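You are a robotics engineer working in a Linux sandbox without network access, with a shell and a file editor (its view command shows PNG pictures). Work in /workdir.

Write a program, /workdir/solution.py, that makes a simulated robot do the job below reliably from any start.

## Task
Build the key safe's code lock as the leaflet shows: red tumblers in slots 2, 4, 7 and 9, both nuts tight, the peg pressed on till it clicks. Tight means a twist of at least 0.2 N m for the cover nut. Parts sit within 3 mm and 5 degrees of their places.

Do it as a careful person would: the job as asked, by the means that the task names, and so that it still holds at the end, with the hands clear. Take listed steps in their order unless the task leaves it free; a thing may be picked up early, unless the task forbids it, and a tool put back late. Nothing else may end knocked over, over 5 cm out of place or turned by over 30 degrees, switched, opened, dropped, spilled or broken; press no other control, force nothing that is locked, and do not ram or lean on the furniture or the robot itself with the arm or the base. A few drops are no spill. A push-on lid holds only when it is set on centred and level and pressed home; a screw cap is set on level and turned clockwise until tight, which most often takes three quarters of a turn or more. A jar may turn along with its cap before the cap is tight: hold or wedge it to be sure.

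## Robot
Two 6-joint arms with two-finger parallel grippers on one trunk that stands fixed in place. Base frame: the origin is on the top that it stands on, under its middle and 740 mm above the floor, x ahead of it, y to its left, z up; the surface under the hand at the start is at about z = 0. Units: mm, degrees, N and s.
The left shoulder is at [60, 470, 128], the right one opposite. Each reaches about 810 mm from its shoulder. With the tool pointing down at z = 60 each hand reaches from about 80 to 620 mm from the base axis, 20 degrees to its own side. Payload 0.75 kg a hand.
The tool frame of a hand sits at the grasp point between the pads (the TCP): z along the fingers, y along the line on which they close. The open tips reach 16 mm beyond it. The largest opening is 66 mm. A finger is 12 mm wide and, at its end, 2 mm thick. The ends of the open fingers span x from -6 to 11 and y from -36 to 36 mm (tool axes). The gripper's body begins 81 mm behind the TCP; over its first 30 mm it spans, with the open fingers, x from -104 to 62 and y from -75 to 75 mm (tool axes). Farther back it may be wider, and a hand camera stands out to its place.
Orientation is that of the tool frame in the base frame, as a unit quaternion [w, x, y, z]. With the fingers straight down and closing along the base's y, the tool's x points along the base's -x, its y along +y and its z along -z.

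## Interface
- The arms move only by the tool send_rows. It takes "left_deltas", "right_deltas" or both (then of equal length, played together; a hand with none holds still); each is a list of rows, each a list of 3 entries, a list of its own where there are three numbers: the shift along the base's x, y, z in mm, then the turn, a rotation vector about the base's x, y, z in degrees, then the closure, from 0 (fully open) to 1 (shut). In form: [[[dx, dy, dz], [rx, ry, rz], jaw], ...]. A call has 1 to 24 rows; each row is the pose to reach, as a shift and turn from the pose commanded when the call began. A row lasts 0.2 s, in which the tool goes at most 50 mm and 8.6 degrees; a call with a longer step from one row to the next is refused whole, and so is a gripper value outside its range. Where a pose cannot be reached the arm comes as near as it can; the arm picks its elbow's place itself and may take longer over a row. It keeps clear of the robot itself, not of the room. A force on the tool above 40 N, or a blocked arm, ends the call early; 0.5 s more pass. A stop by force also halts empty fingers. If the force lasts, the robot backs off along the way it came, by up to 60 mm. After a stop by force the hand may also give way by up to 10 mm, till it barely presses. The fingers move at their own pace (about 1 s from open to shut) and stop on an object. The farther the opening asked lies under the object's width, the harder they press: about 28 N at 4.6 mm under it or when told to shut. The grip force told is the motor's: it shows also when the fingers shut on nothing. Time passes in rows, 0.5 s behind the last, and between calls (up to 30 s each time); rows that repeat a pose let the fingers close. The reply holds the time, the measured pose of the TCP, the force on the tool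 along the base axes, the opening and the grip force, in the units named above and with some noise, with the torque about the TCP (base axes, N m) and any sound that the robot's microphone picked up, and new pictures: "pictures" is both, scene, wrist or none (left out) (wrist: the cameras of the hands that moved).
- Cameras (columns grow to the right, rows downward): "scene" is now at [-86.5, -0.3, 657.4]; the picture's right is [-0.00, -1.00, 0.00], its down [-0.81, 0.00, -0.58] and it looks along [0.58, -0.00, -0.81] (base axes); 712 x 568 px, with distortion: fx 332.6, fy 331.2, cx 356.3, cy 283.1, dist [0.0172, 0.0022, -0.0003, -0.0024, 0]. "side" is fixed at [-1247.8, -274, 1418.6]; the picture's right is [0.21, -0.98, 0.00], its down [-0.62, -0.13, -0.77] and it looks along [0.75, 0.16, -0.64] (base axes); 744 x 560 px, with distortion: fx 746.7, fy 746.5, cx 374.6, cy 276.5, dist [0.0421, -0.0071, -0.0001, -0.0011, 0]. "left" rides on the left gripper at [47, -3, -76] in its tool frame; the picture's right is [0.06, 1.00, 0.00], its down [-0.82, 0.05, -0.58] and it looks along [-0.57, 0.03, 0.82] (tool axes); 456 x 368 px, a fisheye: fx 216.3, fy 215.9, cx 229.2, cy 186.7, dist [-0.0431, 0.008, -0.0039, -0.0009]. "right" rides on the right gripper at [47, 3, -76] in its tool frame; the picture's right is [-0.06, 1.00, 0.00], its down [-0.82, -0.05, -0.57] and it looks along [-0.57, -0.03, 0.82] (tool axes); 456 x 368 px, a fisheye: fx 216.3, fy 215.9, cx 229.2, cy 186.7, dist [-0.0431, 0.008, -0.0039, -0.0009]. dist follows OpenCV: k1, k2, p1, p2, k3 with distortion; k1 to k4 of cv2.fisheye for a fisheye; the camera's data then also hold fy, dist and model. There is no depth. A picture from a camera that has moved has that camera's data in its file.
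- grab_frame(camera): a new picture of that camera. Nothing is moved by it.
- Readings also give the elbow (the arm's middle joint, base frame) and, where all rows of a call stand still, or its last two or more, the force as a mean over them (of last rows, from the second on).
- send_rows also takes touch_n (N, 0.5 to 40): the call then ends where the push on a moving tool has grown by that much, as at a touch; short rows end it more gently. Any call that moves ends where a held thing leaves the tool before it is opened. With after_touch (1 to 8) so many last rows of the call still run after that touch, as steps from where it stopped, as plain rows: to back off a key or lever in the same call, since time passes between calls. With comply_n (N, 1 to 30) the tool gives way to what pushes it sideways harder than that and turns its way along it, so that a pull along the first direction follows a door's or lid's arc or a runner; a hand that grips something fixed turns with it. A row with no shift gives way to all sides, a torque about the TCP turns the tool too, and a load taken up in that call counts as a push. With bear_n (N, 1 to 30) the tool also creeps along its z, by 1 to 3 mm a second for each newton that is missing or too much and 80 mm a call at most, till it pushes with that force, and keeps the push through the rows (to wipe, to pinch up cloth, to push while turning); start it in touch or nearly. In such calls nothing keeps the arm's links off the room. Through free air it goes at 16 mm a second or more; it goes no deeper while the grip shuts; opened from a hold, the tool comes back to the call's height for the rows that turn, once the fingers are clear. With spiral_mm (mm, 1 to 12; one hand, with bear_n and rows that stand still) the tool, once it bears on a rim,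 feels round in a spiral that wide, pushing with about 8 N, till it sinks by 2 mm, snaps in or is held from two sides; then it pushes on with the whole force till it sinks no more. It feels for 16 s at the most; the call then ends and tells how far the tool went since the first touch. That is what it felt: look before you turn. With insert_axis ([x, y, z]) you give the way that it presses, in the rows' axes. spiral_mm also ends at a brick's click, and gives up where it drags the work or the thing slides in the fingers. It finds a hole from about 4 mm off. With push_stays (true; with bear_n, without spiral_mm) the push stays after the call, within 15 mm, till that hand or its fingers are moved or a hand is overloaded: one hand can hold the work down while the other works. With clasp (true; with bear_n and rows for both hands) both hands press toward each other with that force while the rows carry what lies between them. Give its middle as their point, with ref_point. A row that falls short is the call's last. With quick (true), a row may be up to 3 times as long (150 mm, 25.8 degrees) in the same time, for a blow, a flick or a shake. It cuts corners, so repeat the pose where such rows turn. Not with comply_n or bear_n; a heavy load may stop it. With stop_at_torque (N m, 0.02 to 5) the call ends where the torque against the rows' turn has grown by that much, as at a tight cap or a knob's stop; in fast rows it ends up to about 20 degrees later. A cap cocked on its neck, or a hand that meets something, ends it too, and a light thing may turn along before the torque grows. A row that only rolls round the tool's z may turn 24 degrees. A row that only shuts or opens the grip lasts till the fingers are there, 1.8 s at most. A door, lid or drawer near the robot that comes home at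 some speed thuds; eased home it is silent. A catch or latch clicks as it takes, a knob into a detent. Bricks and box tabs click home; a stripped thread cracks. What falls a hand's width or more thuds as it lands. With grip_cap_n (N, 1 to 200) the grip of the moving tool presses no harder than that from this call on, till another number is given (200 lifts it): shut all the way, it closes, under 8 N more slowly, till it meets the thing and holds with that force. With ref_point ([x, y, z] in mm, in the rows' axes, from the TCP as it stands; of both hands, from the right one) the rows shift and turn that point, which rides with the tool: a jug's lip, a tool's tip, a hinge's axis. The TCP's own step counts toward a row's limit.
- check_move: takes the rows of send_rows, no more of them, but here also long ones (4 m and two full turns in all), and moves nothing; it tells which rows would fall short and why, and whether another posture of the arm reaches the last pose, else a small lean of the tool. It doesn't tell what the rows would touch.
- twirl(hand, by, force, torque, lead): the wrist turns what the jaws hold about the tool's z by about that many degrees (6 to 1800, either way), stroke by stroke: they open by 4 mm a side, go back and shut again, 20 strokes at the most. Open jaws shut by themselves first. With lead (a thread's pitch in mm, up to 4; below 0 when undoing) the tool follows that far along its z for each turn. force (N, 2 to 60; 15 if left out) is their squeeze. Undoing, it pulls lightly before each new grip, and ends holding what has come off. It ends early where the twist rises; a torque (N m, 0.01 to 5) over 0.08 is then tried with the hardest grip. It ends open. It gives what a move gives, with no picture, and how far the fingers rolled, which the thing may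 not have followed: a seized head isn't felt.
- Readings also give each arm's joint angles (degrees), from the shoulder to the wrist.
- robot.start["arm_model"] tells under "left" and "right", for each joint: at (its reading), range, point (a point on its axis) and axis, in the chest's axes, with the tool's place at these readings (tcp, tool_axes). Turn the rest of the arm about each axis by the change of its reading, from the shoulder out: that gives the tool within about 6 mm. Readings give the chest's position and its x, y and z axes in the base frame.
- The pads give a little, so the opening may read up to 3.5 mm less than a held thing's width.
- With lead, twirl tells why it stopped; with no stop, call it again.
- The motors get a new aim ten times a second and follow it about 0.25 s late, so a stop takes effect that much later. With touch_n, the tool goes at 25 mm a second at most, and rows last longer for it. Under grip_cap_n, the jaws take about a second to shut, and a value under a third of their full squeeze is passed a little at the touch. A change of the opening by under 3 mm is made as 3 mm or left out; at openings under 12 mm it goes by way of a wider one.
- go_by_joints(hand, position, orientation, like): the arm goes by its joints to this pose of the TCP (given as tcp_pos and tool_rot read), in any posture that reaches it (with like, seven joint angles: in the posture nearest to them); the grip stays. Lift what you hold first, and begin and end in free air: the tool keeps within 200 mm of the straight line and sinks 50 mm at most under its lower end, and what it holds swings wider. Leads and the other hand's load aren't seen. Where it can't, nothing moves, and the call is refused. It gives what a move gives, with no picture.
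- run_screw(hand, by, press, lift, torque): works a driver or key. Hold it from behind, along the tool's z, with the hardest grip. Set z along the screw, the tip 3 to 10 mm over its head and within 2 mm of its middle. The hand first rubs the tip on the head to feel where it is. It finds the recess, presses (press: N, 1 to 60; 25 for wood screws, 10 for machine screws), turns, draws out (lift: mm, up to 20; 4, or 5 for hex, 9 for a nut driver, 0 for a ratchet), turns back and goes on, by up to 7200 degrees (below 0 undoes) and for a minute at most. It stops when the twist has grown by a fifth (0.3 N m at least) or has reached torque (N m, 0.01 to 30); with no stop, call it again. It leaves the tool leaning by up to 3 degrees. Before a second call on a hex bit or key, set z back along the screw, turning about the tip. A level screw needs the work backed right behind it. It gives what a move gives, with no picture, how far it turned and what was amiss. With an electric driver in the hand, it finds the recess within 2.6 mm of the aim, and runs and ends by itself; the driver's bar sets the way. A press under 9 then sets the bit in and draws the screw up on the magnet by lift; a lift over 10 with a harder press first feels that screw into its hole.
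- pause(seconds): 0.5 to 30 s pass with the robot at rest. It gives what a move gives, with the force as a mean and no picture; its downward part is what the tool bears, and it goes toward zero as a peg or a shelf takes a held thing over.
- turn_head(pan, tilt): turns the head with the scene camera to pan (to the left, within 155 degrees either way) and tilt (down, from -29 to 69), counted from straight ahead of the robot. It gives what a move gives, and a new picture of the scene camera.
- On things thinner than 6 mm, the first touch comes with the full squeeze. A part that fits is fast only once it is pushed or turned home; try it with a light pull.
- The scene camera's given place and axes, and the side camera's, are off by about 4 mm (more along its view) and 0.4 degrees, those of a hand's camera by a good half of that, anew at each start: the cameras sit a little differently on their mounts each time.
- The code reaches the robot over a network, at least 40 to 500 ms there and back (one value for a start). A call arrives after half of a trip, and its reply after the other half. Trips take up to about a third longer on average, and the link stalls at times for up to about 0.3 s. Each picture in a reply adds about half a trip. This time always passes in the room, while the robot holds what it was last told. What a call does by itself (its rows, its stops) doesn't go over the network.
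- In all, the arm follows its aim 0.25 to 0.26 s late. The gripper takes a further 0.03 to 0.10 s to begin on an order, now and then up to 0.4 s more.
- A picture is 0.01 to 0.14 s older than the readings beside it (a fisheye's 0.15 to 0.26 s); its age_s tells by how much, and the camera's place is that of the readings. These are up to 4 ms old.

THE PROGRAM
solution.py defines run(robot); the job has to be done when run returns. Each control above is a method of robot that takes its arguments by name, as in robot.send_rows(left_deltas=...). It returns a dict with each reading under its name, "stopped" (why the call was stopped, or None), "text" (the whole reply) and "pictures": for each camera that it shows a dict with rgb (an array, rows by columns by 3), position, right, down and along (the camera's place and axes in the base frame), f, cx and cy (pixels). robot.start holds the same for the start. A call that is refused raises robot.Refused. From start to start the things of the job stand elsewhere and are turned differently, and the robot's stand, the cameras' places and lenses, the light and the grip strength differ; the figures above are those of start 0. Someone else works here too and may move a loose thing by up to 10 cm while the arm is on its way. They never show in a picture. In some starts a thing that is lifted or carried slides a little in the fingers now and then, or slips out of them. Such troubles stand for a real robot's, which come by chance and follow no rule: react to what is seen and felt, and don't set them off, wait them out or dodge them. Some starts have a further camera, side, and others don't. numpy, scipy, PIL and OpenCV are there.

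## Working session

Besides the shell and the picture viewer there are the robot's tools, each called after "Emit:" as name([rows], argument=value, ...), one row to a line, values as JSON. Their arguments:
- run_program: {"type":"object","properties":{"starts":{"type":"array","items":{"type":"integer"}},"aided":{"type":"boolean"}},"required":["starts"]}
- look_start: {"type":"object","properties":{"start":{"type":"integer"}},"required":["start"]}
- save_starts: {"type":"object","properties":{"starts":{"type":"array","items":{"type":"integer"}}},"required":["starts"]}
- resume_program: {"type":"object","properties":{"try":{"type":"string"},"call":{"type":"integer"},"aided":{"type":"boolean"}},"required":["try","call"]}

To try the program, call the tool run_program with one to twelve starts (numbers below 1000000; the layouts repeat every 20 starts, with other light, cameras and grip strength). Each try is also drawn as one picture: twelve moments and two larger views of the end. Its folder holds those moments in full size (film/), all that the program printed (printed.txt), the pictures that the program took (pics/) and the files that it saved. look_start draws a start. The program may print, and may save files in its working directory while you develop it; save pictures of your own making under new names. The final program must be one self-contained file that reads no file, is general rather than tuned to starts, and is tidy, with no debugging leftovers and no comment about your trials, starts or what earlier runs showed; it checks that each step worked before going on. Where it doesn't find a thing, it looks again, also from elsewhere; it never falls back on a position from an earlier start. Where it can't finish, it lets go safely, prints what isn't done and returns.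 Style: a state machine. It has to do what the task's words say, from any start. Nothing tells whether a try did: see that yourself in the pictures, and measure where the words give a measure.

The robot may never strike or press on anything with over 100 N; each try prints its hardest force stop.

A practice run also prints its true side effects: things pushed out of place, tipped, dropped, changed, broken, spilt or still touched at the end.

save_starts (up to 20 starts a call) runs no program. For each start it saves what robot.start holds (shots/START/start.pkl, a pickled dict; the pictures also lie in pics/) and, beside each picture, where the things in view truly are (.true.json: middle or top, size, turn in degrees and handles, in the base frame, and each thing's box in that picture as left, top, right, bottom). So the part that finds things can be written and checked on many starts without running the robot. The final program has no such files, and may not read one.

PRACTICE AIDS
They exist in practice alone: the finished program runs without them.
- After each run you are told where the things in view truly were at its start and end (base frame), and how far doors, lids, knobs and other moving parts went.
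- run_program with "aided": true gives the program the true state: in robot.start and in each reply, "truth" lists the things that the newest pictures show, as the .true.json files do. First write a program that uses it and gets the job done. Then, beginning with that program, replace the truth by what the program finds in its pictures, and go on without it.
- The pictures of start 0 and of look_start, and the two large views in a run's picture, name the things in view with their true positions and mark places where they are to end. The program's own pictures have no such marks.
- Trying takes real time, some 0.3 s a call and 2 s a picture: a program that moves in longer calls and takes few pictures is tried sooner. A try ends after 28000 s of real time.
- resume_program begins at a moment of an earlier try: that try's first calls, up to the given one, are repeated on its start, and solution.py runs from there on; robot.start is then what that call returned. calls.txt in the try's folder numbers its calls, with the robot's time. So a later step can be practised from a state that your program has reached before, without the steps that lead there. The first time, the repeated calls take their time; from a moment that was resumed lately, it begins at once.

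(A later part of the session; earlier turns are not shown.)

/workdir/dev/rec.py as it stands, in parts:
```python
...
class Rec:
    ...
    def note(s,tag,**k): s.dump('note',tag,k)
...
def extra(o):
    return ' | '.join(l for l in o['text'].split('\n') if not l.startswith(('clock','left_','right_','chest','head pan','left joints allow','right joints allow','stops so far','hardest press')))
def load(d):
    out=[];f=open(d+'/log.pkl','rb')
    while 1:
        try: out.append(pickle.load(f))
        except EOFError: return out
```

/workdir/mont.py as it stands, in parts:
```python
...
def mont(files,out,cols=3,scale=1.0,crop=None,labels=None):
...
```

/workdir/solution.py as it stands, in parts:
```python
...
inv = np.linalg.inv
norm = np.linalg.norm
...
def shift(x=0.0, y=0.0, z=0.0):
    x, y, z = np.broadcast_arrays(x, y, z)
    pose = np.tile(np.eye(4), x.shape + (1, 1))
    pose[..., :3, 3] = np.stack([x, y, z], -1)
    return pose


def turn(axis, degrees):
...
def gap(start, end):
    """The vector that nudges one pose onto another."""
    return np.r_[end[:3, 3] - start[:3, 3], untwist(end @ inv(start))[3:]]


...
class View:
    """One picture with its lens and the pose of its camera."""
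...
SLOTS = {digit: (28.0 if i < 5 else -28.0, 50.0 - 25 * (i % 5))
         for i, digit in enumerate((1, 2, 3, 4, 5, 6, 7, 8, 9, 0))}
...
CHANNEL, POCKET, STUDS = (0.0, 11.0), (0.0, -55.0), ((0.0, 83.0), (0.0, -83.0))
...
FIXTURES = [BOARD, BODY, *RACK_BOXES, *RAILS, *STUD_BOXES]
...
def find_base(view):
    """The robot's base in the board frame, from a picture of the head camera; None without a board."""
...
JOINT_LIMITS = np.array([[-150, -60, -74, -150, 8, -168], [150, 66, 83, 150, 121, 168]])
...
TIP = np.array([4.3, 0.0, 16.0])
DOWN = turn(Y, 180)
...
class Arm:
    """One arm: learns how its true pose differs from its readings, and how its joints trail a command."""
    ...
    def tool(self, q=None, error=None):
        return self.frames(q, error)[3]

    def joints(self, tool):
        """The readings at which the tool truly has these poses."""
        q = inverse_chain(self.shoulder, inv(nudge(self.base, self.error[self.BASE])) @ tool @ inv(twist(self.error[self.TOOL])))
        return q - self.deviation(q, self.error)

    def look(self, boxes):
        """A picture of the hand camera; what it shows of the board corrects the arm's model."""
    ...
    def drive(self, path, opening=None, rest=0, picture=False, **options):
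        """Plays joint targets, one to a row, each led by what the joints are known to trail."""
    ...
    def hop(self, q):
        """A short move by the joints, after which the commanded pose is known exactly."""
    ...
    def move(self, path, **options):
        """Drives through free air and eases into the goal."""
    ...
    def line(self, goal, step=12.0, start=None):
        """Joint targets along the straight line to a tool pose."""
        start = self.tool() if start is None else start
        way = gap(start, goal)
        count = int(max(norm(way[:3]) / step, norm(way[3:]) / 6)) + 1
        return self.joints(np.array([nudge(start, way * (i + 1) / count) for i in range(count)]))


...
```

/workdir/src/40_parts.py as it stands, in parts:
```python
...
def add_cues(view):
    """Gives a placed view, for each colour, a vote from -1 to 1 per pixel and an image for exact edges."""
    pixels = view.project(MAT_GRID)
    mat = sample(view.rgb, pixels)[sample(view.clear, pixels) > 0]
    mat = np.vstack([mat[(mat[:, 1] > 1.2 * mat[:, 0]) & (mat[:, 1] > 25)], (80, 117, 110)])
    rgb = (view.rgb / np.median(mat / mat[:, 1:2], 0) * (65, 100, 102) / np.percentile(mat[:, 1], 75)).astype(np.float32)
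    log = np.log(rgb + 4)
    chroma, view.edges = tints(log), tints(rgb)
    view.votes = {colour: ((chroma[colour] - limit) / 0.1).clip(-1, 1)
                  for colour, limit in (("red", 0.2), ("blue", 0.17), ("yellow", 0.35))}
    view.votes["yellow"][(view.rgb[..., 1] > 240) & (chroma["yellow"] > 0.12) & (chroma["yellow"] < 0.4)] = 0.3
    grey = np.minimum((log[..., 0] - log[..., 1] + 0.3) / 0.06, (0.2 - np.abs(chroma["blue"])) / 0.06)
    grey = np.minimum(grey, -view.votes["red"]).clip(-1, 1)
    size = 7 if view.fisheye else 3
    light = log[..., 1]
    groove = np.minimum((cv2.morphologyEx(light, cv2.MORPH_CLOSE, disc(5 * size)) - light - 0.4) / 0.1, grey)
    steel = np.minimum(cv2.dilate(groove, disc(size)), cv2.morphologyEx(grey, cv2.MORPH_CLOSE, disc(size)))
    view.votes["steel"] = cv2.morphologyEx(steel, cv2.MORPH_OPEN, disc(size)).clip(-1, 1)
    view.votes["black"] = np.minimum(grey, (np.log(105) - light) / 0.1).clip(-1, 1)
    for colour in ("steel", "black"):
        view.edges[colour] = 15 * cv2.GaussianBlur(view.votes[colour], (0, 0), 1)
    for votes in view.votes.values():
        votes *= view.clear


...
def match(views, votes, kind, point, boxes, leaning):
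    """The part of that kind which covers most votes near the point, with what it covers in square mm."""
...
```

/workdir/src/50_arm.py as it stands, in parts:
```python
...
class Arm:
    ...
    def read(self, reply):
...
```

```bash
cd /workdir && cat src/50_arm.py dev/rec.py dev/e2.py dev/t_scene.py
```

```text
# ---------------------------------------------------------------- the arms

UPPER_ARM, FOREARM, WRIST_TO_TCP = np.array([59.55, 0.0, 300.0]), 300.0, 199.75
JOINT_LIMITS = np.array([[-150, -60, -74, -150, 8, -168], [150, 66, 83, 150, 121, 168]])
FULL_OPENING = 66.0
TIP = np.array([4.3, 0.0, 16.0])
DOWN = turn(Y, 180)


def chain(shoulder, q):
    """The frames of upper arm, forearm, wrist and tool in the base frame."""
    q = np.moveaxis(q, -1, 0)
    upper = shift(*shoulder) @ turn(Z, q[0]) @ turn(Y, q[1])
    fore = upper @ shift(*UPPER_ARM) @ turn(Y, q[2])
    wrist = fore @ shift(FOREARM) @ turn(X, q[3]) @ turn(Y, q[4])
    return upper, fore, wrist, wrist @ turn(X, q[5]) @ shift(WRIST_TO_TCP) @ turn(Y, 90)


def inverse_chain(shoulder, tool):
    """The joint angles for tool poses in the base frame; out of reach, the elbow comes out straight."""
    wrist = tool[..., :3, 3] - WRIST_TO_TCP * tool[..., :3, 2] - shoulder
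    out, up, reach, upper = np.hypot(wrist[..., 0], wrist[..., 1]), wrist[..., 2], norm(wrist, axis=-1), norm(UPPER_ARM)
    rise = np.arctan2(up, out) + np.arccos(np.clip((upper ** 2 + reach ** 2 - FOREARM ** 2) / (2 * upper * reach), -1, 1))
    waist = np.degrees(np.arctan2(wrist[..., 1], wrist[..., 0]))
    lean = np.degrees(np.arctan2(UPPER_ARM[2], UPPER_ARM[0]) - rise)
    slope = -np.degrees(np.arctan2(up - upper * np.sin(rise), out - upper * np.cos(rise)))
    m = turn(Y, -slope) @ turn(Z, -waist) @ tool @ turn(Y, -90)
    hand = np.degrees([np.arctan2(m[..., 1, 0], -m[..., 2, 0]), np.arccos(m[..., 0, 0].clip(-1, 1)),
                       np.arctan2(m[..., 0, 1], m[..., 0, 2])])
    return np.stack([waist, lean, slope - lean, *hand], -1)


def both_fingers(points, opening):
    """Points given on the finger at +y, measured from its pad, for both fingers in the tool frame."""
    points = np.asarray(points) + (0, opening / 2, 0)
    return np.stack([points, points * (1, -1, 1)])


FINGER_EDGES = (((-0.8, 0, 15.2), (-26.4, 7.05, -55), (1, 1, 0), 0.04, 0.6, 24),
                ((9.4, 0.16, 15.2), (20.2, 24.7, -40), (0, -1, 0), 0.06, 0.6, 20),
                ((-0.8, 0, 15.2), (9.4, 0, 15.2), (0, 0, -1), 0.2, 0.8, 8))
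FINGER_PIECES = (((-0.6, 0, 16), (9.3, 0, 16), (9.3, 2.4, 16), (21, 24, -40), (21, 5, -40), (-24, 6, -58), (-22, 30, -58)),
                 ((27, 5, -46), (27, 30, -46), (34, 7, -58), (34, 36, -58), (30, 7, -78), (30, 60, -78),
                  (-22, 7, -78), (-22, 60, -78), (-22, 6, -55)))


def find_mount(view, opening):
    """Corrects the camera's pose in the tool frame by the outline of the open fingers."""
    rows = [(np.add(a, t * np.subtract(b, a)), unit(np.subtract(b, a)), inward)
            for a, b, inward, first, last, count in FINGER_EDGES for t in np.linspace(first, last, count)]
    points, tangents, inwards = (both_fingers(column, width).reshape(-1, 3)
                                 for column, width in zip(zip(*rows), (opening, 0, 0)))
    light = np.sqrt(np.minimum(view.rgb.max(2), 150))
    normals = edge_normals(view, points, tangents, inwards)[1]
    shifts = np.array(list(itertools.product(np.arange(-8.0, 8.1), repeat=3)))
    pixels = view.project(points - shifts[:, None])
    contrast = sample(light, pixels - 3 * normals) - 1.5 * sample(light, pixels + 3 * normals)
    x = np.r_[shifts[contrast.mean(1).argmax()], 0, 0, 0]
    for reach in (6, 4, 2, 2):
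        pixels, normals, _ = edge_normals(view, points, tangents, inwards, nudge(view.pose, x))
        found, strength = seek_edges(light if reach > 2 else view.rgb.mean(2) / 10, pixels, normals, reach)
        normals *= (strength > 0.25)[:, None]
        x = solve(lambda x: np.sum((view.project(points, nudge(view.pose, x)) - found) * normals, 1),
                  x, np.diag([0.1, 0.1, 0.1, 200, 200, 200]), reach / 4)[0]
    return nudge(view.pose, x)


class Arm:
    """One arm: learns how its true pose differs from its readings, and how its joints trail a command."""

    OFFSET, PLAY, SAG, BASE, TOOL = (slice(i, i + 6) for i in range(0, 30, 6))
    PLAY_SPREAD = np.array([0.05, 0.05, 0.06, 0.1, 0.1, 0.15])

    def __init__(self, robot, side):
        self.robot, self.side = robot, side
        self.sign = 1 if side == "left" else -1
        self.shoulder = np.array([60.0, 470.0 * self.sign, 128.0])
        self.base = np.eye(4)
        self.error = np.zeros(30)
        self.spread = np.diag(np.r_[0.9, 0.7, 0.8, 2.2, 2, 2, self.PLAY_SPREAD, 0, 0.3, 0.4, 0.3, 0.3, 0,
                                    4, 4, 0.5, 0.15, 0.15, 0.4, 0.4, 0.4, 0.4, 0.2, 0.2, 0.2] ** 2)
        self.trail = np.array([[0, 0.4], [0, 0.85], [0, 0.5], [0, 0.35], [0, 0.35], [0, 0.45]])
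        self.trail_spread = np.tile(np.diag([0.5, 0.2]) ** 2, (6, 1, 1))
        self.q, self.jaw = None, 0.0
        self.read(robot.start)
        self.command = self.q
        view = View(robot.start["pictures"][side])
        view.pose = inv(chain(self.shoulder, self.q)[3]) @ view.pose
        self.mount = find_mount(view, self.opening)

    def read(self, reply):
        w, x, y, z = reply[self.side + "_tool_rot"]
        reading = shift(*reply[self.side + "_tcp_pos"])
        reading[:3, :3] = Rotation.from_quat([x, y, z, w]).as_matrix()
        q = inverse_chain(self.shoulder, reading)
        if self.q is not None:
            keep = np.ones(30)
            keep[self.PLAY] = np.exp(-np.abs(q - self.q).mean() / 10 - 0.08)
            self.error *= keep
            self.spread *= np.outer(keep, keep)
            self.spread[self.PLAY, self.PLAY] += np.diag((1 - keep[self.PLAY] ** 2) * self.PLAY_SPREAD ** 2)
        self.q, self.reply, self.opening = q, reply, reply[self.side + "_opening"]

    def deviation(self, q, error):
        """How far the joints truly stand from their readings."""
        upper, fore, wrist, tool = chain(self.shoulder, q)
        load = np.zeros(np.shape(q))
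        load[..., 1], load[..., 2] = -upper[..., 2, 0], fore[..., 2, 2]
        moment = np.cross(tool[..., :3, 2], [0, 0, -1])
        load[..., 3], load[..., 4] = np.sum(moment * fore[..., :3, 0], -1), np.sum(moment * wrist[..., :3, 1], -1)
        return error[self.OFFSET] + error[self.PLAY] + error[self.SAG] * load

    def frames(self, q=None, error=None):
        q, error = self.q if q is None else q, self.error if error is None else error
        base = nudge(self.base, error[self.BASE])
        *links, tool = (base @ frame for frame in chain(self.shoulder, q + self.deviation(q, error)))
        return *links, tool @ twist(error[self.TOOL])

    def tool(self, q=None, error=None):
        return self.frames(q, error)[3]

    def joints(self, tool):
        """The readings at which the tool truly has these poses."""
        q = inverse_chain(self.shoulder, inv(nudge(self.base, self.error[self.BASE])) @ tool @ inv(twist(self.error[self.TOOL])))
        return q - self.deviation(q, self.error)

    def look(self, boxes):
        """A picture of the hand camera; what it shows of the board corrects the arm's model."""
        pictures = self.reply.get("pictures") or {}
        if self.side not in pictures:
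            pictures = self.robot.grab_frame(camera=self.side)["pictures"]
        view = View(pictures[self.side])
        self.reply = {**self.reply, "pictures": {}}
        for piece in FINGER_PIECES:
            for finger in both_fingers(piece, self.opening):
                between = (finger + finger[:, None]).reshape(-1, 3) / 2
                cv2.fillConvexPoly(view.clear, cv2.convexHull(view.project(between, self.mount).astype(np.int32)), 0)
        view.clear = cv2.erode(view.clear, np.ones((7, 7)), borderValue=0)
        view.pose = self.tool() @ self.mount
        jacobian = np.array([gap(view.pose, self.tool(error=self.error + step) @ self.mount)
                             for step in np.eye(30) * 0.01]).T * 100
        covariance = jacobian @ self.spread @ jacobian.T
        fit = register(view, boxes, covariance, lost=np.trace(covariance[3:, 3:]) > 2)
        if fit is not None:
            view.pose = nudge(view.pose, fit[0])
            cross = self.spread @ jacobian.T
            for _ in range(2):
                self.error += cross @ np.linalg.solve(covariance, gap(self.tool() @ self.mount, view.pose))
            self.spread -= cross @ np.linalg.solve(np.eye(6) + fit[1] @ covariance, fit[1]) @ cross.T
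        view.fit = fit
        view.tool = self.tool()
        return view

    def drive(self, path, opening=None, rest=0, picture=False, **options):
        """Plays joint targets, one to a row, each led by what the joints are known to trail."""
        if opening is not None:
            self.jaw = float(np.clip(1 - opening / FULL_OPENING, 0, 1))
        path = np.atleast_2d(path)
        heading = np.tanh(np.diff(np.vstack([self.q, path]), axis=0) / 0.04)
        commands = path + self.trail[:, 0] + heading * self.trail[:, 1]
        before = self.q
        self.play(list(commands) + [commands[-1]] * (rest + picture), picture, **options)
        return heading[-1], np.abs(self.q - before)

    def rows_for(self, start, end):
        """How many rows the even way between two sets of joint angles takes."""
        poses = chain(self.shoulder, np.linspace(start, end, 13))[3]
        steps = np.array([gap(a, b) for a, b in zip(poses, poses[1:])])
        return 12 * max(norm(steps[:, :3], axis=1).max() / 46, norm(steps[:, 3:], axis=1).max() / 8)

    def play(self, commands, picture=False, **options):
        poses = [chain(self.shoulder, self.command)[3]]
        for start, end in zip([self.command] + commands, commands):
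            poses.extend(chain(self.shoulder, np.linspace(start, end, int(self.rows_for(start, end)) + 2)[1:])[3])
        for first in range(0, len(poses) - 1, 24):
            steps = [gap(poses[first], pose) for pose in poses[first + 1:first + 25]]
            if picture and first + 25 >= len(poses):
                options["pictures"] = "wrist"
            rows = [[step[:3].tolist(), step[3:].tolist(), self.jaw] for step in steps]
            self.read(self.robot.send_rows(**{self.side + "_deltas": rows}, **options))
            if self.reply["stopped"]:
                self.command = self.q
                return
        self.command = commands[-1]

    def hop(self, q):
        """A short move by the joints, after which the commanded pose is known exactly."""
        heading, before = np.tanh((q - self.q) / 0.04), self.q
        command = q + self.trail[:, 0] + heading * self.trail[:, 1]
        pose = chain(self.shoulder, command)[3]
        self.read(self.robot.go_by_joints(
            hand=self.side, position=pose[:3, 3].tolist(), like=list(self.reply[self.side + "_joint angles"]),
            orientation=np.roll(Rotation.from_matrix(pose[:3, :3]).as_quat(), 1).tolist()))
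        self.command = self.q if self.reply["stopped"] else command
        self.learn_trail(heading, np.abs(self.q - before))

    def learn_trail(self, heading, travel):
        for j in range(6):
            self.trail_spread[j, 0, 0] += 1e-4 + 1e-3 * travel[:3].mean()
            if abs(heading[j]) > 0.9 and travel[j] > 0.05:
                row = np.array([1, heading[j]])
                cross = self.trail_spread[j] @ row
                gain = cross / (row @ cross + 0.12 ** 2)
                self.trail[j] += gain * (self.command[j] - self.q[j] - row @ self.trail[j])
                self.trail_spread[j] -= np.outer(gain, cross)

    def move(self, path, **options):
        """Drives through free air and eases into the goal."""
        path = np.vstack([self.q, path])
        rows = self.rows_for(*path[-2:])
        easing = [path[-1] + (path[-2] - path[-1]) * left / rows for left in (0.5, 0.1) if rows > 2 * left]
        motion = self.drive([*path[1:-1], *easing, path[-1]], **options)
        if not self.reply["stopped"]:
            self.learn_trail(*motion)

    def line(self, goal, step=12.0, start=None):
        """Joint targets along the straight line to a tool pose."""
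        start = self.tool() if start is None else start
        way = gap(start, goal)
        count = int(max(norm(way[:3]) / step, norm(way[3:]) / 6)) + 1
        return self.joints(np.array([nudge(start, way * (i + 1) / count) for i in range(count)]))


import pickle, time, traceback
np.set_printoptions(precision=2,suppress=True,linewidth=200)
class Rec:
    def __init__(s,r): s.r=r;s.start=r.start;s.Refused=r.Refused;s.f=open('log.pkl','wb');s.n=0;s.dump('start',{},r.start)
    def dump(s,*a): pickle.dump(a,s.f);s.f.flush()
    def note(s,tag,**k): s.dump('note',tag,k)
    def __getattr__(s,n):
        def f(**k):
            s.n+=1
            try: o=getattr(s.r,n)(**k)
            except s.Refused as e: s.dump(n,k,str(e));raise
            s.dump(n,k,o);return o
        return f
def extra(o):
    return ' | '.join(l for l in o['text'].split('\n') if not l.startswith(('clock','left_','right_','chest','head pan','left joints allow','right joints allow','stops so far','hardest press')))
def load(d):
    out=[];f=open(d+'/log.pkl','rb')
    while 1:
        try: out.append(pickle.load(f))
        except EOFError: return out
def run(robot):
    robot=Rec(robot);rng=np.random.default_rng(2)
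    arms=[Arm(robot,h) for h in('left','right')]
    base=find_base(View(robot.start['pictures']['scene']))
    tr=robot.start['truth'];x0=[t for t in tr if t['name']=='lock cover'][0]['centre'][0]+30
    for a in arms:
        a.base=base;v=a.look(FIXTURES)
        a.park=np.array([-8*a.sign,-8,10,0,88,-8*a.sign]);a.hop(a.q+np.sign(a.park-a.q));a.move(a.park)
    for a in arms:
        def go(T,tag,**k):
            q=a.joints(T)
            if not((q>JOINT_LIMITS[0]).all() and (q<JOINT_LIMITS[1]).all() and q[1]>-15): return
            a.move(q,picture=True)
            e0=gap(T,a.tool());v=a.look(FIXTURES)
            robot.note(tag,h=a.side,e0=e0,e1=gap(T,a.tool()),cam=v.pose,quality=getattr(v,'quality',(0,0)),clear=v.clear,**k)
        go(shift(30,150*a.sign,150)@DOWN,'big')
        for i in ([1,2,3,13] if a.sign>0 else [15,12,0]):
            p=np.array(tr[i]['centre'])-[x0,0,0]
            for yaw,tilt in((-110,-25),(-50,-25),(0,15),(40,-25),(90,-20)):
                T=shift(*p)@turn(Z,yaw*a.sign)@DOWN@turn(Y,tilt)@shift(0,0,-52)
                if carry(T,[[-104,0,-100],[62,75,-100],[62,-75,-100],[0,0,-200]])[:,0].max()<215: go(T,'part',name=tr[i]['name'],i=i,p=p)
        for yaw,tilt in((-90,-35),(0,-35),(0,20)): go(shift(0,83*a.sign,62)@turn(Z,yaw*a.sign)@DOWN@turn(Y,tilt)@shift(0,0,-45),'part',name='stud',i=-1,p=np.array([0,83*a.sign,62]))
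        T0=shift(20,10*a.sign,105)@DOWN
        go(T0,'big')
        for k in range(30):
            T=shift(*rng.uniform(-1.5,1.5,3))@T0
            if k%10<5: a.move(a.line(T))
            else: a.hop(a.joints(T))
            robot.note('rows' if k%10<5 else 'hop',h=a.side,e0=gap(T,a.tool()))
        for k in range(12):
            T=shift(0,0,10*(k%2))@T0
            if k%4<2: a.move(a.line(T))
            else: a.hop(a.joints(T))
            robot.note('vrows' if k%4<2 else 'vhop',h=a.side,e0=gap(T,a.tool()))
        print(a.trail.T)
        go(shift(0,0,60)@T0,'big')
        a.move(a.park)
import sys,pickle,json,glob;sys.path.insert(0,'.');from mont import mont
for f in sorted(glob.glob('src/[1-5]*.py')): exec(open(f).read())
exec(open('dev/rec.py').read())
NAMES={'lock slide':SLIDE,'return spring':SPRING,'plain tumbler':BLUE,'code tumbler':RED,'lock cover':COVER,'cover nut':NUT,'key peg':PEG}
import re
TR=[]
for l in open('tmp/truth.txt'):
    if l.startswith('=='): TR.append([])
    else: m=re.match(r'\s*(\w+ \w+)\s+(\[.*?\])',l);TR[-1].append((NAMES[m[1]],np.array(eval(m[2]))))
ims=[]
for s in range(20):
    o=pickle.load(open(f'shots/{s}/start.pkl','rb'));t=time.time()
    v=View(o['pictures']['scene']);b=find_base(v);add_cues(v);x0=205 if s in(4,10,18) else 305 if s in(7,11,15,16) else 255
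    def within(p):
        q=carry(inv(b),p);return (p[:,0]<235)&(q[:,0]>30)&(np.abs(p[:,1])<480)&(np.hypot(q[:,0],q[:,1])>55)&(np.hypot(q[:,0]-60,np.abs(q[:,1])-470)>115)
    ps=find_parts([v],within,[],FIXTURES);out=[];es=[]
    im=cv2.resize(o['pictures']['scene']['rgb'][...,::-1],None,fx=2,fy=2,interpolation=cv2.INTER_CUBIC)
    for p in ps:
        for u in outline(v,p.kind,p.pose,16)[1]: cv2.circle(im,tuple((((u+.5)*2-.5)*16).astype(int)),10,(255,0,255),-1,16,4)
    u=(v.project(np.array([45,0,12.]))*2).astype(int);ims.append(im[u[1]-140:u[1]+220,max(0,u[0]-420):u[0]+420])
    for k,c in TR[s]:
        c=c-[x0,0,0];m=[p for p in ps if p.kind is k and norm((p.centre-c)[:2])<15]
        if m: m=min(m,key=lambda p:norm(p.centre-c));ps.remove(m);es.append(norm((m.centre-c)[:2]));out+=[f'(spring {m.score:.2f})']*(k is SPRING)
        else: out.append(f'MISS {k.name} {c}')
    print(s,round(time.time()-t,1),np.median(es).round(1),max(es).round(1),*out,'| extra',*[f'{p.kind.name}{p.centre.round()} {p.score:.2f}' for p in ps])
mont([ims[i] for i in(0,3,14,17,18,15)],'tmp/a.png',2)
```

```bash
cd /workdir && sed -i 's/(np.log(105) - light) \/ 0.1/(4.65 - light) \/ 0.1/' src/40_parts.py && python dev/t_scene.py
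```

```text
0 0.6 0.9 5.8 MISS spring [142. 124.  25.] MISS peg [  69. -144.   21.] | extra nut[  64. -144.   25.] 0.75 spring[-115.  199.    7.] 0.43 spring[-115.  231.   19.] 0.32 spring[-114.  176.    7.] 0.49 spring[252. -20.  13.] 0.68 spring[-116.  245.   19.] 0.26
1 0.6 1.6 11.6 (spring 0.88) MISS peg [ 107. -267.   21.] | extra nut[ 103. -267.   25.] 0.88 red tumbler[-136.    2.   14.] 0.82 spring[-116.  250.   19.] 0.63 spring[-116.  323.    7.] 0.44 spring[-115.   84.   25.] 0.50
2 0.5 1.7 10.8 MISS spring [118. 162.  25.] MISS peg [  48. -125.   21.] | extra nut[  41. -125.   25.] 0.79 spring[-113.  232.    7.] 0.46 spring[-115.  311.    7.] 0.59 spring[ 24. -97.  44.] 0.44
3 0.6 2.2 9.3 MISS spring [ 138. -197.   25.] MISS blue tumbler [-140.   14.   14.] MISS peg [  74. -360.   13.] | extra nut[  75. -362.   13.] 0.59 spring[-115.  252.   19.] 0.59 spring[-113.  260.   19.] 0.62 spring[-116.  -61.   25.] 0.62 spring[-117.  220.    7.] 0.60
4 0.6 0.7 3.5 (spring 0.84) | extra spring[-116.  176.   19.] 0.81 spring[-116.  308.   19.] 0.72 spring[-110.  193.   25.] 0.40
5 0.7 1.1 7.1 (spring 0.97) | extra spring[-125.  208.   13.] 0.32
6 0.7 0.4 8.1 MISS spring [93. 45. 25.] | extra spring[245. 115.   7.] 0.39 spring[-114.  271.    7.] 0.43 spring[-115.   11.   25.] 0.31 spring[244. 100.   7.] 0.40 spring[246. -27.  13.] 0.58 spring[-116.  232.   25.] 0.20 spring[252. -16.  13.] 0.25 spring[241. 119.  13.] 0.41
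7 0.6 1.3 10.3 MISS slide [164.  -2.  24.] MISS spring [169. 127.  25.] MISS red tumbler [ 73. 109.  26.] | extra nut[150.  -4.  25.] 0.64 nut[177.  -1.  25.] 0.61 nut[131.  -6.  25.] 0.73 spring[-116.  277.    7.] 0.51 spring[-116.  216.    7.] 0.52 spring[-114.  327.    7.] 0.57 spring[-116.  181.    7.] 0.57 spring[-116.  252.    7.] 0.43 spring[-118.  293.   19.] 0.46 spring[ 56. 102.  19.] 0.70
8 0.7 1.9 10.5 MISS spring [154. -56.  25.] MISS peg [  95. -328.   21.] | extra nut[  92. -327.   25.] 0.86 spring[252.  34.  13.] 0.60
9 0.6 1.1 6.9 (spring 0.73) | extra
10 0.7 0.7 10.6 (spring 0.89) | extra spring[-115.  212.   19.] 0.63 spring[-128.  164.    7.] 0.25 spring[-116.  244.   19.] 0.73 spring[-128.  168.    7.] 0.23 spring[249. -97.  13.] 0.64 spring[-112.   84.   25.] 0.57 spring[-116.  199.   19.] 0.67
11 0.6 1.6 11.8 (spring 0.82) MISS peg [  67. -222.   21.] | extra nut[  65. -219.   25.] 0.91 spring[ 242. -184.    7.] 0.91 spring[-116.  262.    7.] 0.58 spring[ 37. 330.  25.] 0.48 spring[-29. 319.  19.] 0.32
12 0.5 0.6 9.0 (spring 0.72) MISS peg [ 146. -276.   21.] | extra nut[ 139. -272.   25.] 0.83
13 0.7 1.5 6.1 MISS spring [174.  -2.  25.] | extra spring[ 33. 320.  28.] 0.40
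14 0.6 2.4 9.9 MISS spring [124.  98.  25.] | extra cover[ 9. -3. 50.] 0.51 spring[-128.  248.    7.] 0.25
15 0.6 1.1 5.5 (spring 0.70) | extra spring[ 234. -255.    7.] 0.80
16 0.6 1.7 6.8 (spring 0.87) MISS peg [ 113. -267.   21.] | extra nut[ 107. -268.   25.] 0.86 spring[-114.  230.   19.] 0.42 spring[-111.  193.   19.] 0.47 spring[-115.  247.   19.] 0.37 spring[-118.  307.    7.] 0.40 spring[-112.  191.   19.] 0.51 spring[-125.  343.    7.] 0.63 spring[-117.  182.   19.] 0.51 spring[-115.  176.   19.] 0.49 spring[-115.  246.   19.] 0.36
17 0.6 1.0 6.7 (spring 0.54) | extra spring[225.  28.   7.] 0.23 spring[222.  20.  13.] 0.29
18 0.6 0.8 6.8 MISS spring [219.  59.   7.] | extra spring[-116.  300.   19.] 0.62 spring[-115.  249.   19.] 0.69 spring[-116.  200.   19.] 0.64 spring[ 179. -251.   19.] 0.34 spring[-116.  308.   19.] 0.69 spring[-34. 335.  25.] 0.20 spring[-115.  291.   19.] 0.74 spring[-116.  212.   19.] 0.59 spring[ 175. -249.   25.] 0.31
19 0.7 0.9 6.0 (spring 0.97) | extra spring[-117.  213.    7.] 0.47 spring[251. -33.  13.] 0.59 spring[ 43. 324.  28.] 0.41 spring[-38. 319.  28.] 0.25
```

View /workdir/tmp/a.png

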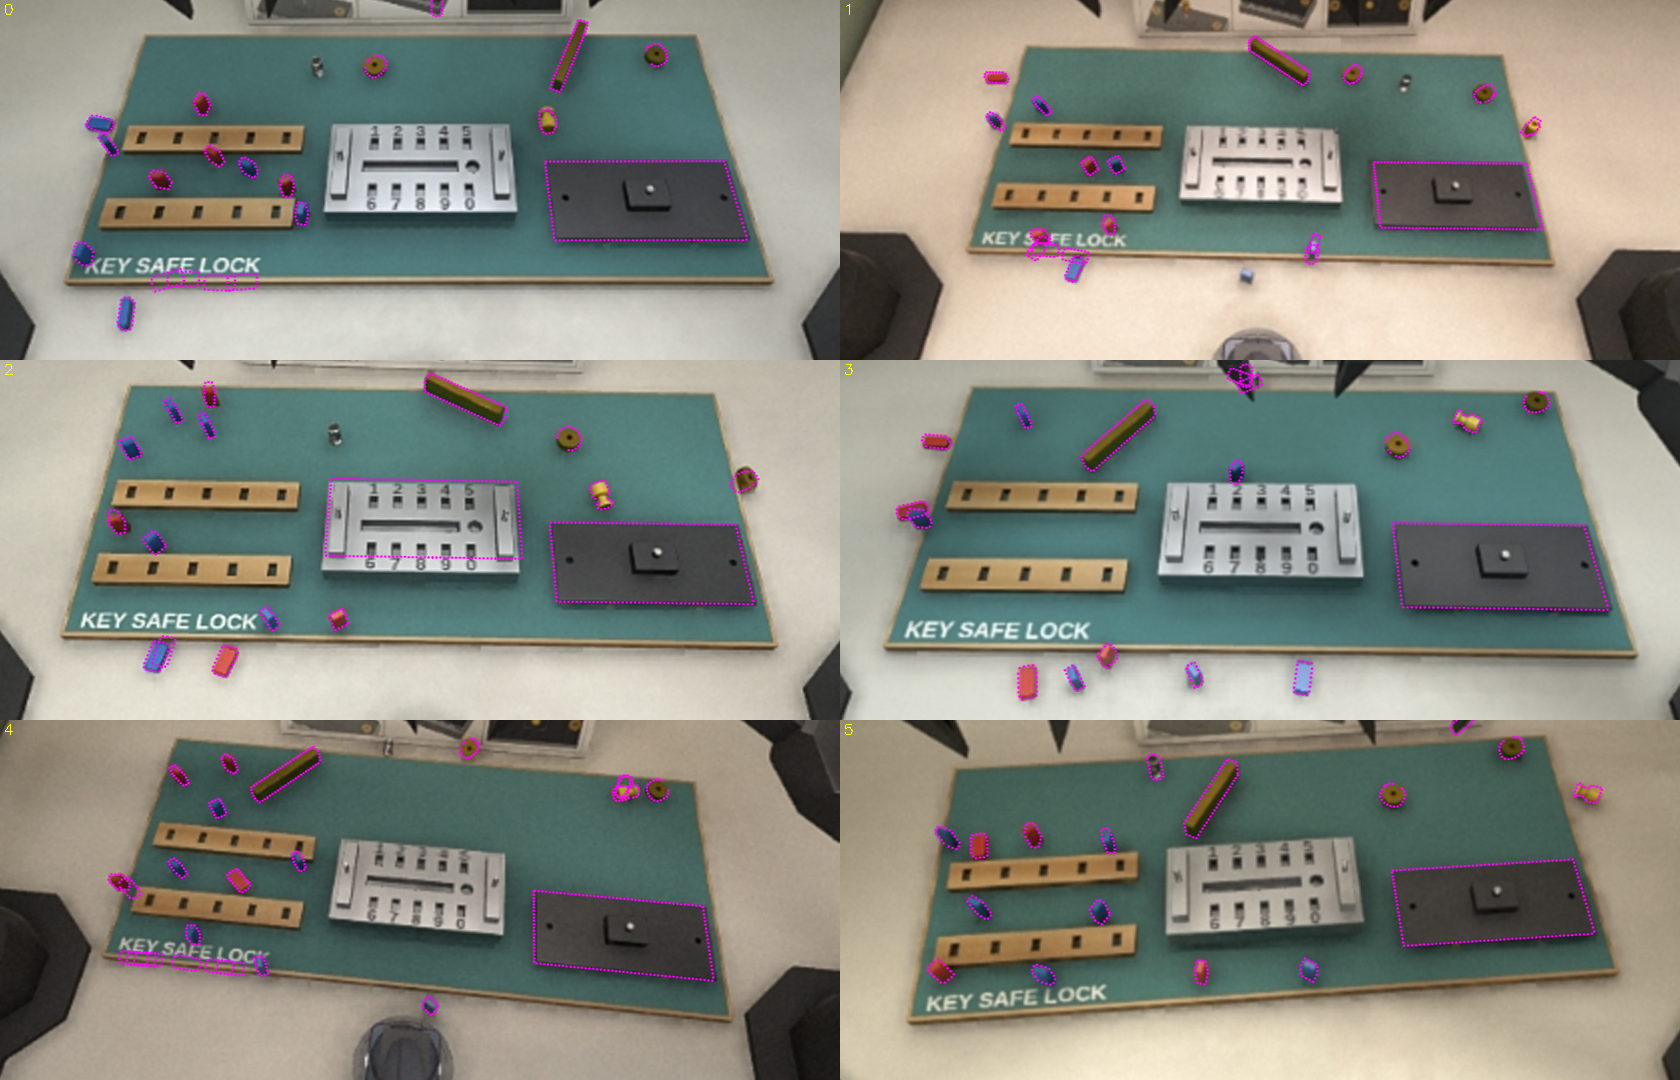

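```bash
cd /workdir && sed -n 1,18p tmp/truth.txt; python - <<'E'
import json,glob
f=sorted(glob.glob('shots/0/pics/*.true.json'));print(f)
t=json.load(open([x for x in f if 'scene' in x][0]))
t=t if isinstance(t,list) else t.get('things',t)
for x in t[:3]+t[-4:]: print(x)
E
```

```text
== start 0 [-86.5, -0.3, 657.4] 332.6 [0.5825, -0.0023, -0.8128]
    lock slide      [416.0, -181.0, 24.0] [100.0, 12.0, 24.0] -24.0 0 [12.0, 36.0] {}
    return spring   [397.0, 124.0, 25.0] [14.0, 14.0, 26.0] 28.0 0 [12.0, 38.0] {}
    plain tumbler   [329.0, 371.0, 4.0] [8.0, 14.0, 28.0] 177.0 90 [0.0, 8.0] {}
    code tumbler    [342.0, 250.0, 26.0] [8.0, 14.0, 28.0] 65.0 0 [12.0, 40.0] {}
    plain tumbler   [163.0, 331.0, 26.0] [8.0, 14.0, 28.0] -99.0 0 [12.0, 40.0] {}
    code tumbler    [245.0, 275.0, 26.0] [8.0, 14.0, 28.0] -170.0 0 [12.0, 40.0] {}
    plain tumbler   [259.0, 185.0, 26.0] [8.0, 14.0, 28.0] -20.0 0 [12.0, 40.0] {}
    plain tumbler   [206.0, 121.0, 26.0] [8.0, 14.0, 28.0] -105.0 0 [12.0, 40.0] {}
    code tumbler    [274.0, 224.0, 26.0] [8.0, 14.0, 28.0] 156.0 0 [12.0, 40.0] {}
    plain tumbler   [111.0, 283.0, 7.0] [8.0, 14.0, 28.0] 96.0 90 [0.0, 14.0] {}
    code tumbler    [238.0, 141.0, 26.0] [8.0, 14.0, 28.0] -153.0 0 [12.0, 40.0] {}
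    plain tumbler   [289.0, 342.0, 26.0] [8.0, 14.0, 28.0] 131.0 0 [12.0, 40.0] {}
    lock cover      [225.0, -235.0, 33.0] [196.0, 90.0, 26.0] -90.0 0 [20.0, 46.0] {}
    cover nut       [401.0, 56.0, 19.0] [26.0, 26.0, 13.0] -105.0 0 [12.0, 25.0] {}
    cover nut       [418.0, -287.0, 19.0] [26.0, 26.0, 13.0] 5.0 0 [12.0, 25.0] {}
    key peg         [324.0, -144.0, 21.0] [18.0, 18.0, 26.0] -3.0 94 [11.0, 31.0] {}
== start 1 [-85.9, 11.9, 659.3] 291.2 [0.5963, 0.0963, -0.797]
['shots/0/pics/000_left.true.json', 'shots/0/pics/000_right.true.json', 'shots/0/pics/000_scene.true.json', 'shots/0/pics/000_side.true.json']
{'name': 'lock slide', 'centre': [416.0, -181.0, 24.0], 'size': [100.0, 12.0, 24.0], 'yaw': -24.0, 'tilt': 0, 'foot_top_z': [12.0, 36.0], 'box': [420, 250, 438, 286]}
{'name': 'return spring', 'centre': [397.0, 124.0, 25.0], 'size': [14.0, 14.0, 26.0], 'yaw': 28.0, 'tilt': 0, 'foot_top_z': [12.0, 38.0], 'box': [300, 268, 307, 279]}
{'name': 'plain tumbler', 'centre': [329.0, 371.0, 4.0], 'size': [8.0, 14.0, 28.0], 'yaw': 177.0, 'tilt': 90, 'foot_top_z': [0.0, 8.0], 'box': [187, 298, 202, 306]}
{'name': 'lock cover', 'centre': [225.0, -235.0, 33.0], 'size': [196.0, 90.0, 26.0], 'yaw': -90.0, 'tilt': 0, 'foot_top_z': [20.0, 46.0], 'box': [417, 320, 520, 360]}
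{'name': 'cover nut', 'centre': [401.0, 56.0, 19.0], 'size': [26.0, 26.0, 13.0], 'yaw': -105.0, 'tilt': 0, 'foot_top_z': [12.0, 25.0], 'box': [326, 268, 337, 279]}
{'name': 'cover nut', 'centre': [418.0, -287.0, 19.0], 'size': [26.0, 26.0, 13.0], 'yaw': 5.0, 'tilt': 0, 'foot_top_z': [12.0, 25.0], 'box': [467, 262, 479, 273]}
{'name': 'key peg', 'centre': [324.0, -144.0, 21.0], 'size': [18.0, 18.0, 26.0], 'yaw': -3.0, 'tilt': 94, 'foot_top_z': [11.0, 31.0], 'box': [414, 293, 423, 307]}
```

```bash
cd /workdir && cat > dev/e3.py <<'E'
def setup(robot):
    arms=[Arm(robot,h) for h in('left','right')]
    base=find_base(View(robot.start['pictures']['scene']))
    for a in arms:
        a.trail=np.array([[0,.26],[-1.15,.62],[-.7,.45],[0,.12],[.1,.1],[0,.32]]);a.trail_spread=np.tile(np.diag([0.25, 0.1]) ** 2, (6, 1, 1))
        a.base=base;v=a.look(FIXTURES)
        a.park=np.array([-8*a.sign,-8,10,0,88,-8*a.sign]);a.hop(a.q+np.sign(a.park-a.q));a.move(a.park)
    return arms
def ok(a,T):
    q=a.joints(T);return (q>JOINT_LIMITS[0]).all() and (q<JOINT_LIMITS[1]).all()
def near(a,name,p):
    c=[t for t in a.reply.get('truth',[]) if t['name']==name]
    if not c: return None
    t=min(c,key=lambda t:norm(np.array(t['centre'])-[255,0,0]-p));return (np.array(t['centre'])-[255,0,0]).tolist(),t['yaw'],t['tilt']
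def settle(a,T,n=4):
    for i in range(n):
        e=gap(T,a.tool())
        if norm(e[:2])<0.45 and abs(e[2])<2: break
        a.hop(a.joints(T))
    return i,gap(T,a.tool())[:3]
def pick(a,P,G,w,name):
    T=P@G
    a.move(a.line(shift(0,0,max(0,130-a.tool()[2,3]))@a.tool(),30));
    a.move(a.line(shift(0,0,130-T[2,3])@T,40),opening=w+16,picture=True);a.look(FIXTURES)
    a.move(a.line(shift(0,0,25)@T,25),picture=True);a.look(FIXTURES)
    a.move(a.line(T));s=settle(a,T,2)
    a.drive(a.q,opening=0,rest=2,picture=True);print(name,'grip',s,a.opening,a.reply[a.side+'_gripper_force'],near(a,name,P[:3,3]))
    a.look(FIXTURES);H=inv(a.tool())@P;H[1,3]=0
    a.move(a.line(shift(0,0,130-T[2,3])@T,25),picture=True);a.look(FIXTURES);print('  lifted',a.opening,(a.tool()@H)[:3,3],near(a,name,(a.tool()@H)[:3,3]))
    return H
def place(a,H,P,up,w,name,release=True):
    T=P@inv(H)
    a.move(a.line(shift(0,0,130-T[2,3])@T,40),picture=True);a.look(FIXTURES)
    a.move(a.line(shift(0,0,up)@T,25),picture=True);a.look(FIXTURES)
    s=settle(a,shift(0,0,up)@T);a.look(FIXTURES)
    a.move(a.line(T,4),picture=True);a.look(FIXTURES);print('  placed',s,gap(T,a.tool()),a.reply[a.side+'_contact_force'],near(a,name,P[:3,3]),extra(a.reply))
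    if release: let_go(a,w,name,P)
def let_go(a,w,name,P):
    a.drive(a.q,opening=w+8,rest=2)
    a.move(a.line(shift(0,0,50)@a.tool(),15),picture=True);a.look(FIXTURES);print('  released',a.opening,near(a,name,P[:3,3]),a.reply['clock'],extra(a.reply))
def choose(a,P,Q,spins,z,pitches=(0,-10,10,-20,20),ends=(0,180)):
    for pitch in pitches:
        c=[]
        for s in spins:
            G=shift(0,0,z)@turn(Z,s)@DOWN@turn(Y,pitch)@shift(*-TIP)
            for e in ends:
                Qe=Q@turn(Z,e)
                if all(ok(a,shift(0,0,h)@p@G) for p in(P,Qe) for h in(0,80)): c.append((abs(a.joints(P@G)[5])+abs(a.joints(Qe@G)[5]),s,e,G,Qe))
        if c: c=min(c,key=lambda c:c[0]);print('pitch',pitch,c[:3]);return c[3:]
def run(robot):
    robot=Rec(robot)
    try: go(robot)
    except Exception: print(traceback.format_exc()[-700:])
def go(robot):
    L,R=setup(robot)
    P=shift(87,250,26)@turn(Z,-25);G,Q=choose(L,P,shift(*SLOTS[2],37+14-9),(0,180),5);H=pick(L,P,G,8,'code tumbler');place(L,H,Q,15,8,'code tumbler')
    P=shift(-10,275,26)@turn(Z,100);G,Q=choose(L,P,shift(*SLOTS[7],37+14-15),(90,270),5,(-25,));H=pick(L,P,G,14,'code tumbler');place(L,H,Q,21,14,'code tumbler')
    P=shift(142,124,25);G,Q=choose(L,P,shift(*POCKET,37+13-9),range(0,360,30),4,ends=range(0,360,30));H=pick(L,P,G,14,'return spring');place(L,H,Q,15,14,'return spring')
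    L.move(L.line(shift(0,0,60)@L.tool(),30));L.move(L.park)
    P=shift(161,-181,24)@turn(Z,-24);G,Q=choose(R,P,shift(*CHANNEL,37+12-8)@turn(Z,90),(0,180),4);H=pick(R,P,G,12,'lock slide');place(R,H,Q,14,12,'lock slide')
    robot.note('cover',n=robot.n)
    P=shift(-30,-235,33);G,Q=choose(R,P,shift(0,0,66),(0,180),-6);H=pick(R,P,G,40,'lock cover');place(R,H,Q,24,40,'lock cover')
E
cat src/{10,20,30,50}*.py dev/rec.py dev/e3.py > solution.py
```

```text
(no output)
```

Emit:
run_program(starts=[0], aided=true)

```text
start 0: the program ran to its end; ended at 165 s after 87 calls; force stops 0; side effects: none; picture: runs/014_start0/film.png
truly, at the start (base frame, mm): lock slide middle [416.0, -181.0, 24.0], turned -24.0 degrees; return spring middle [397.0, 124.0, 25.0], turned 28.0 degrees; plain tumbler middle [329.0, 371.0, 4.0], turned 177.0 degrees; code tumbler middle [342.0, 250.0, 26.0], turned 65.0 degrees; plain tumbler middle [163.0, 331.0, 26.0], turned -99.0 degrees; code tumbler middle [245.0, 275.0, 26.0], turned -170.0 degrees; plain tumbler middle [259.0, 185.0, 26.0], turned -20.0 degrees; plain tumbler middle [206.0, 121.0, 26.0], turned -105.0 degrees; code tumbler middle [274.0, 224.0, 26.0], turned 156.0 degrees; plain tumbler middle [111.0, 283.0, 7.0], turned 96.0 degrees; code tumbler middle [238.0, 141.0, 26.0], turned -153.0 degrees; plain tumbler middle [289.0, 342.0, 26.0], turned 131.0 degrees; lock cover middle [225.0, -235.0, 33.0], turned -90.0 degrees; cover nut middle [401.0, 56.0, 19.0], turned -105.0 degrees; cover nut middle [418.0, -287.0, 19.0], turned 5.0 degrees; key peg middle [324.0, -144.0, 21.0], turned -3.0 degrees
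truly, at the end (base frame, mm): lock slide middle [255.0, 11.0, 36.0], turned 90.0 degrees; return spring middle [436.0, 177.0, 19.0], turned 148.0 degrees; plain tumbler middle [329.0, 371.0, 4.0], turned 177.0 degrees; code tumbler middle [283.0, 25.0, 38.0], turned 89.0 degrees; plain tumbler middle [163.0, 331.0, 26.0], turned -99.0 degrees; code tumbler middle [227.0, 25.0, 38.0], turned 90.0 degrees; plain tumbler middle [259.0, 185.0, 26.0], turned -20.0 degrees; plain tumbler middle [206.0, 121.0, 26.0], turned -105.0 degrees; code tumbler middle [274.0, 224.0, 26.0], turned 156.0 degrees; plain tumbler middle [111.0, 283.0, 7.0], turned 96.0 degrees; code tumbler middle [238.0, 141.0, 26.0], turned -153.0 degrees; plain tumbler middle [289.0, 342.0, 26.0], turned 131.0 degrees; lock cover middle [255.0, 0.0, 67.0], turned -90.0 degrees; cover nut middle [401.0, 56.0, 19.0], turned -105.0 degrees; cover nut middle [418.0, -287.0, 19.0], turned 5.0 degrees; key peg middle [324.0, -146.0, 21.0], turned -73.0 degrees
pitch 0 (np.float64(73.37130451491484), 0, 0)
code tumbler grip (0, array([0.17, 0.22, 1.13])) 6.9 28.1 ([87.0, 250.0, 26.0], 65.0, 1)
  lifted 6.9 [ 86.74 249.58 108.22] ([87.0, 250.0, 108.0], 65.0, 1)
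  placed (3, array([-0.29, -0.39, -0.09])) [-0.18 -0.66  0.38  0.21  0.18  0.07] [-1.0, -0.5, 2.2] ([28.0, 24.0, 43.0], 90.0, 1) 
  released 16.0 ([28.0, 25.0, 38.0], 89.0, 0) 35.3 
pitch -25 (np.float64(135.92667125289685), 270, 0)
code tumbler grip (0, array([-0.1 , -0.37, -0.05])) 12.8 28.4 ([-10.0, 275.0, 26.0], -170.0, 1)
  lifted 12.8 [-10.74 274.54 110.84] ([-10.0, 275.0, 111.0], -170.0, 0)
  placed (3, array([ 0.36, -0.09, -0.96])) [-0.01 -0.92  1.82 -0.22  0.17 -0.09] [0.8, -0.1, 6.0] ([-28.0, 25.0, 38.0], 90.0, 2) 
  released 21.8 ([-28.0, 25.0, 38.0], 90.0, 0) 65.0 
pitch 0 (np.float64(51.62062542595985), 330, 0)
return spring grip (1, array([-0.44, -0.78, -1.24])) 0.0 22.0 ([181.0, 177.0, 19.0], 148.0, 90)
  lifted 0.0 [142.52 122.79 108.69] ([181.0, 177.0, 19.0], 148.0, 90)
  placed (3, array([ 0.55, -0.11, -1.11])) [ 0.54  1.72 -3.55  0.44  0.05 -0.06] [-4.2, 10.0, -0.3] ([181.0, 177.0, 19.0], 148.0, 90) 
  released 22.1 ([181.0, 177.0, 19.0], 148.0, 90) 97.0 
pitch 0 (np.float64(84.67993064189112), 0, 0)
lock slide grip (1, array([-0.5 ,  0.75, -0.95])) 11.5 27.9 ([162.0, -180.0, 24.0], -24.0, 1)
  lifted 11.5 [ 160.45 -182.11  104.29] ([161.0, -182.0, 105.0], -24.0, 2)
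  placed (0, array([ 0.26, -0.14, -0.94])) [ 0.45  0.16  7.54  0.19 -0.25 -0.02] [0.6, 3.9, 13.1] ([1.0, 12.0, 49.0], 90.0, 1) 
  released 19.5 ([0.0, 11.0, 36.0], 90.0, 0) 131.8 
pitch 0 (np.float64(116.651366328698), 0, 0)
lock cover grip (1, array([0.2 , 0.46, 1.65])) 43.7 27.4 ([-30.0, -234.0, 33.0], -90.0, 0)
  lifted 43.7 [ -31.21 -236.38  117.5 ] ([-32.0, -236.0, 118.0], -90.0, 0)
  placed (3, array([-0.76, -0.47, -2.7 ])) [-0.47 -0.05  1.37  0.29 -0.16  0.02] [0.4, 2.4, 1.0] ([0.0, 0.0, 68.0], -90.0, 0) 
  released 47.7 ([0.0, 0.0, 67.0], -90.0, 0) 164.3
```

```bash
cd /workdir && cat > dev/lib.py <<'E'
import sys,pickle,json,glob,re;sys.path.insert(0,'.');from mont import mont
for f in sorted(glob.glob('src/[1-8]*.py')): exec(compile(open(f).read(),f,'exec'))
exec(open('dev/rec.py').read())
NAMES={'lock slide':SLIDE,'return spring':SPRING,'plain tumbler':BLUE,'code tumbler':RED,'lock cover':COVER,'cover nut':NUT,'key peg':PEG}
TR=[]
for l in open('tmp/truth.txt'):
    if l.startswith('=='): TR.append([])
    else: m=re.match(r'\s*(\w+ \w+)\s+(\[.*?\])',l);TR[-1].append((NAMES[m[1]],np.array(eval(m[2]))))
def X0(s): s%=20;return 205 if s in(4,10,18) else 305 if s in(7,11,15,16) else 255
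def pics(L): return [(i,c,p) for i,(n,k,o) in enumerate(L) if n!='note' and isinstance(o,dict) for c,p in (o.get('pictures') or {}).items()]
E
python - <<'E'
exec(open('dev/lib.py').read())
L=load('runs/014_start0');P=pics(L)
last=None
for i,(n,k,o) in enumerate(L):
    if n!='note' and 'truth' in o:
        s=[(t['centre'],t['tilt']) for t in o['truth'] if t['name']=='return spring']
        if s and s!=last: print(i,o['clock'],s,o['left_tcp_pos'],o['left_opening']);last=s
print([(i,c) for i,c,p in P])
sel=[x for x in P if x[0]>4]
sel=[sel[i] for i in (1,2,3,5,7,8,11,16,18,19,20,25,29,32,34,35,38,39,41,43)]
mont([p['rgb'][...,::-1] for i,c,p in sel],'tmp/a.png',4,labels=[str(i) for i,c,p in sel])
E
```

```text
0 0.0 [([397.0, 124.0, 25.0], 0)] [313.1, 163.3, 231.0] 65.9
38 72.4 [([436.0, 177.0, 19.0], 90)] [400.9, 119.1, 68.9] 29.8
[(0, 'scene'), (0, 'right'), (0, 'left'), (0, 'side'), (6, 'left'), (7, 'left'), (9, 'left'), (10, 'left'), (11, 'left'), (12, 'left'), (17, 'left'), (18, 'left'), (20, 'left'), (22, 'left'), (23, 'left'), (25, 'left'), (26, 'left'), (27, 'left'), (28, 'left'), (32, 'left'), (33, 'left'), (35, 'left'), (37, 'left'), (38, 'left'), (42, 'left'), (43, 'left'), (44, 'left'), (45, 'left'), (50, 'left'), (51, 'left'), (53, 'left'), (57, 'right'), (58, 'right'), (62, 'right'), (63, 'right'), (64, 'right'), (65, 'right'), (66, 'right'), (67, 'right'), (69, 'right'), (72, 'right'), (73, 'right'), (77, 'right'), (78, 'right'), (79, 'right'), (80, 'right'), (85, 'right'), (86, 'right'), (88, 'right')]
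```

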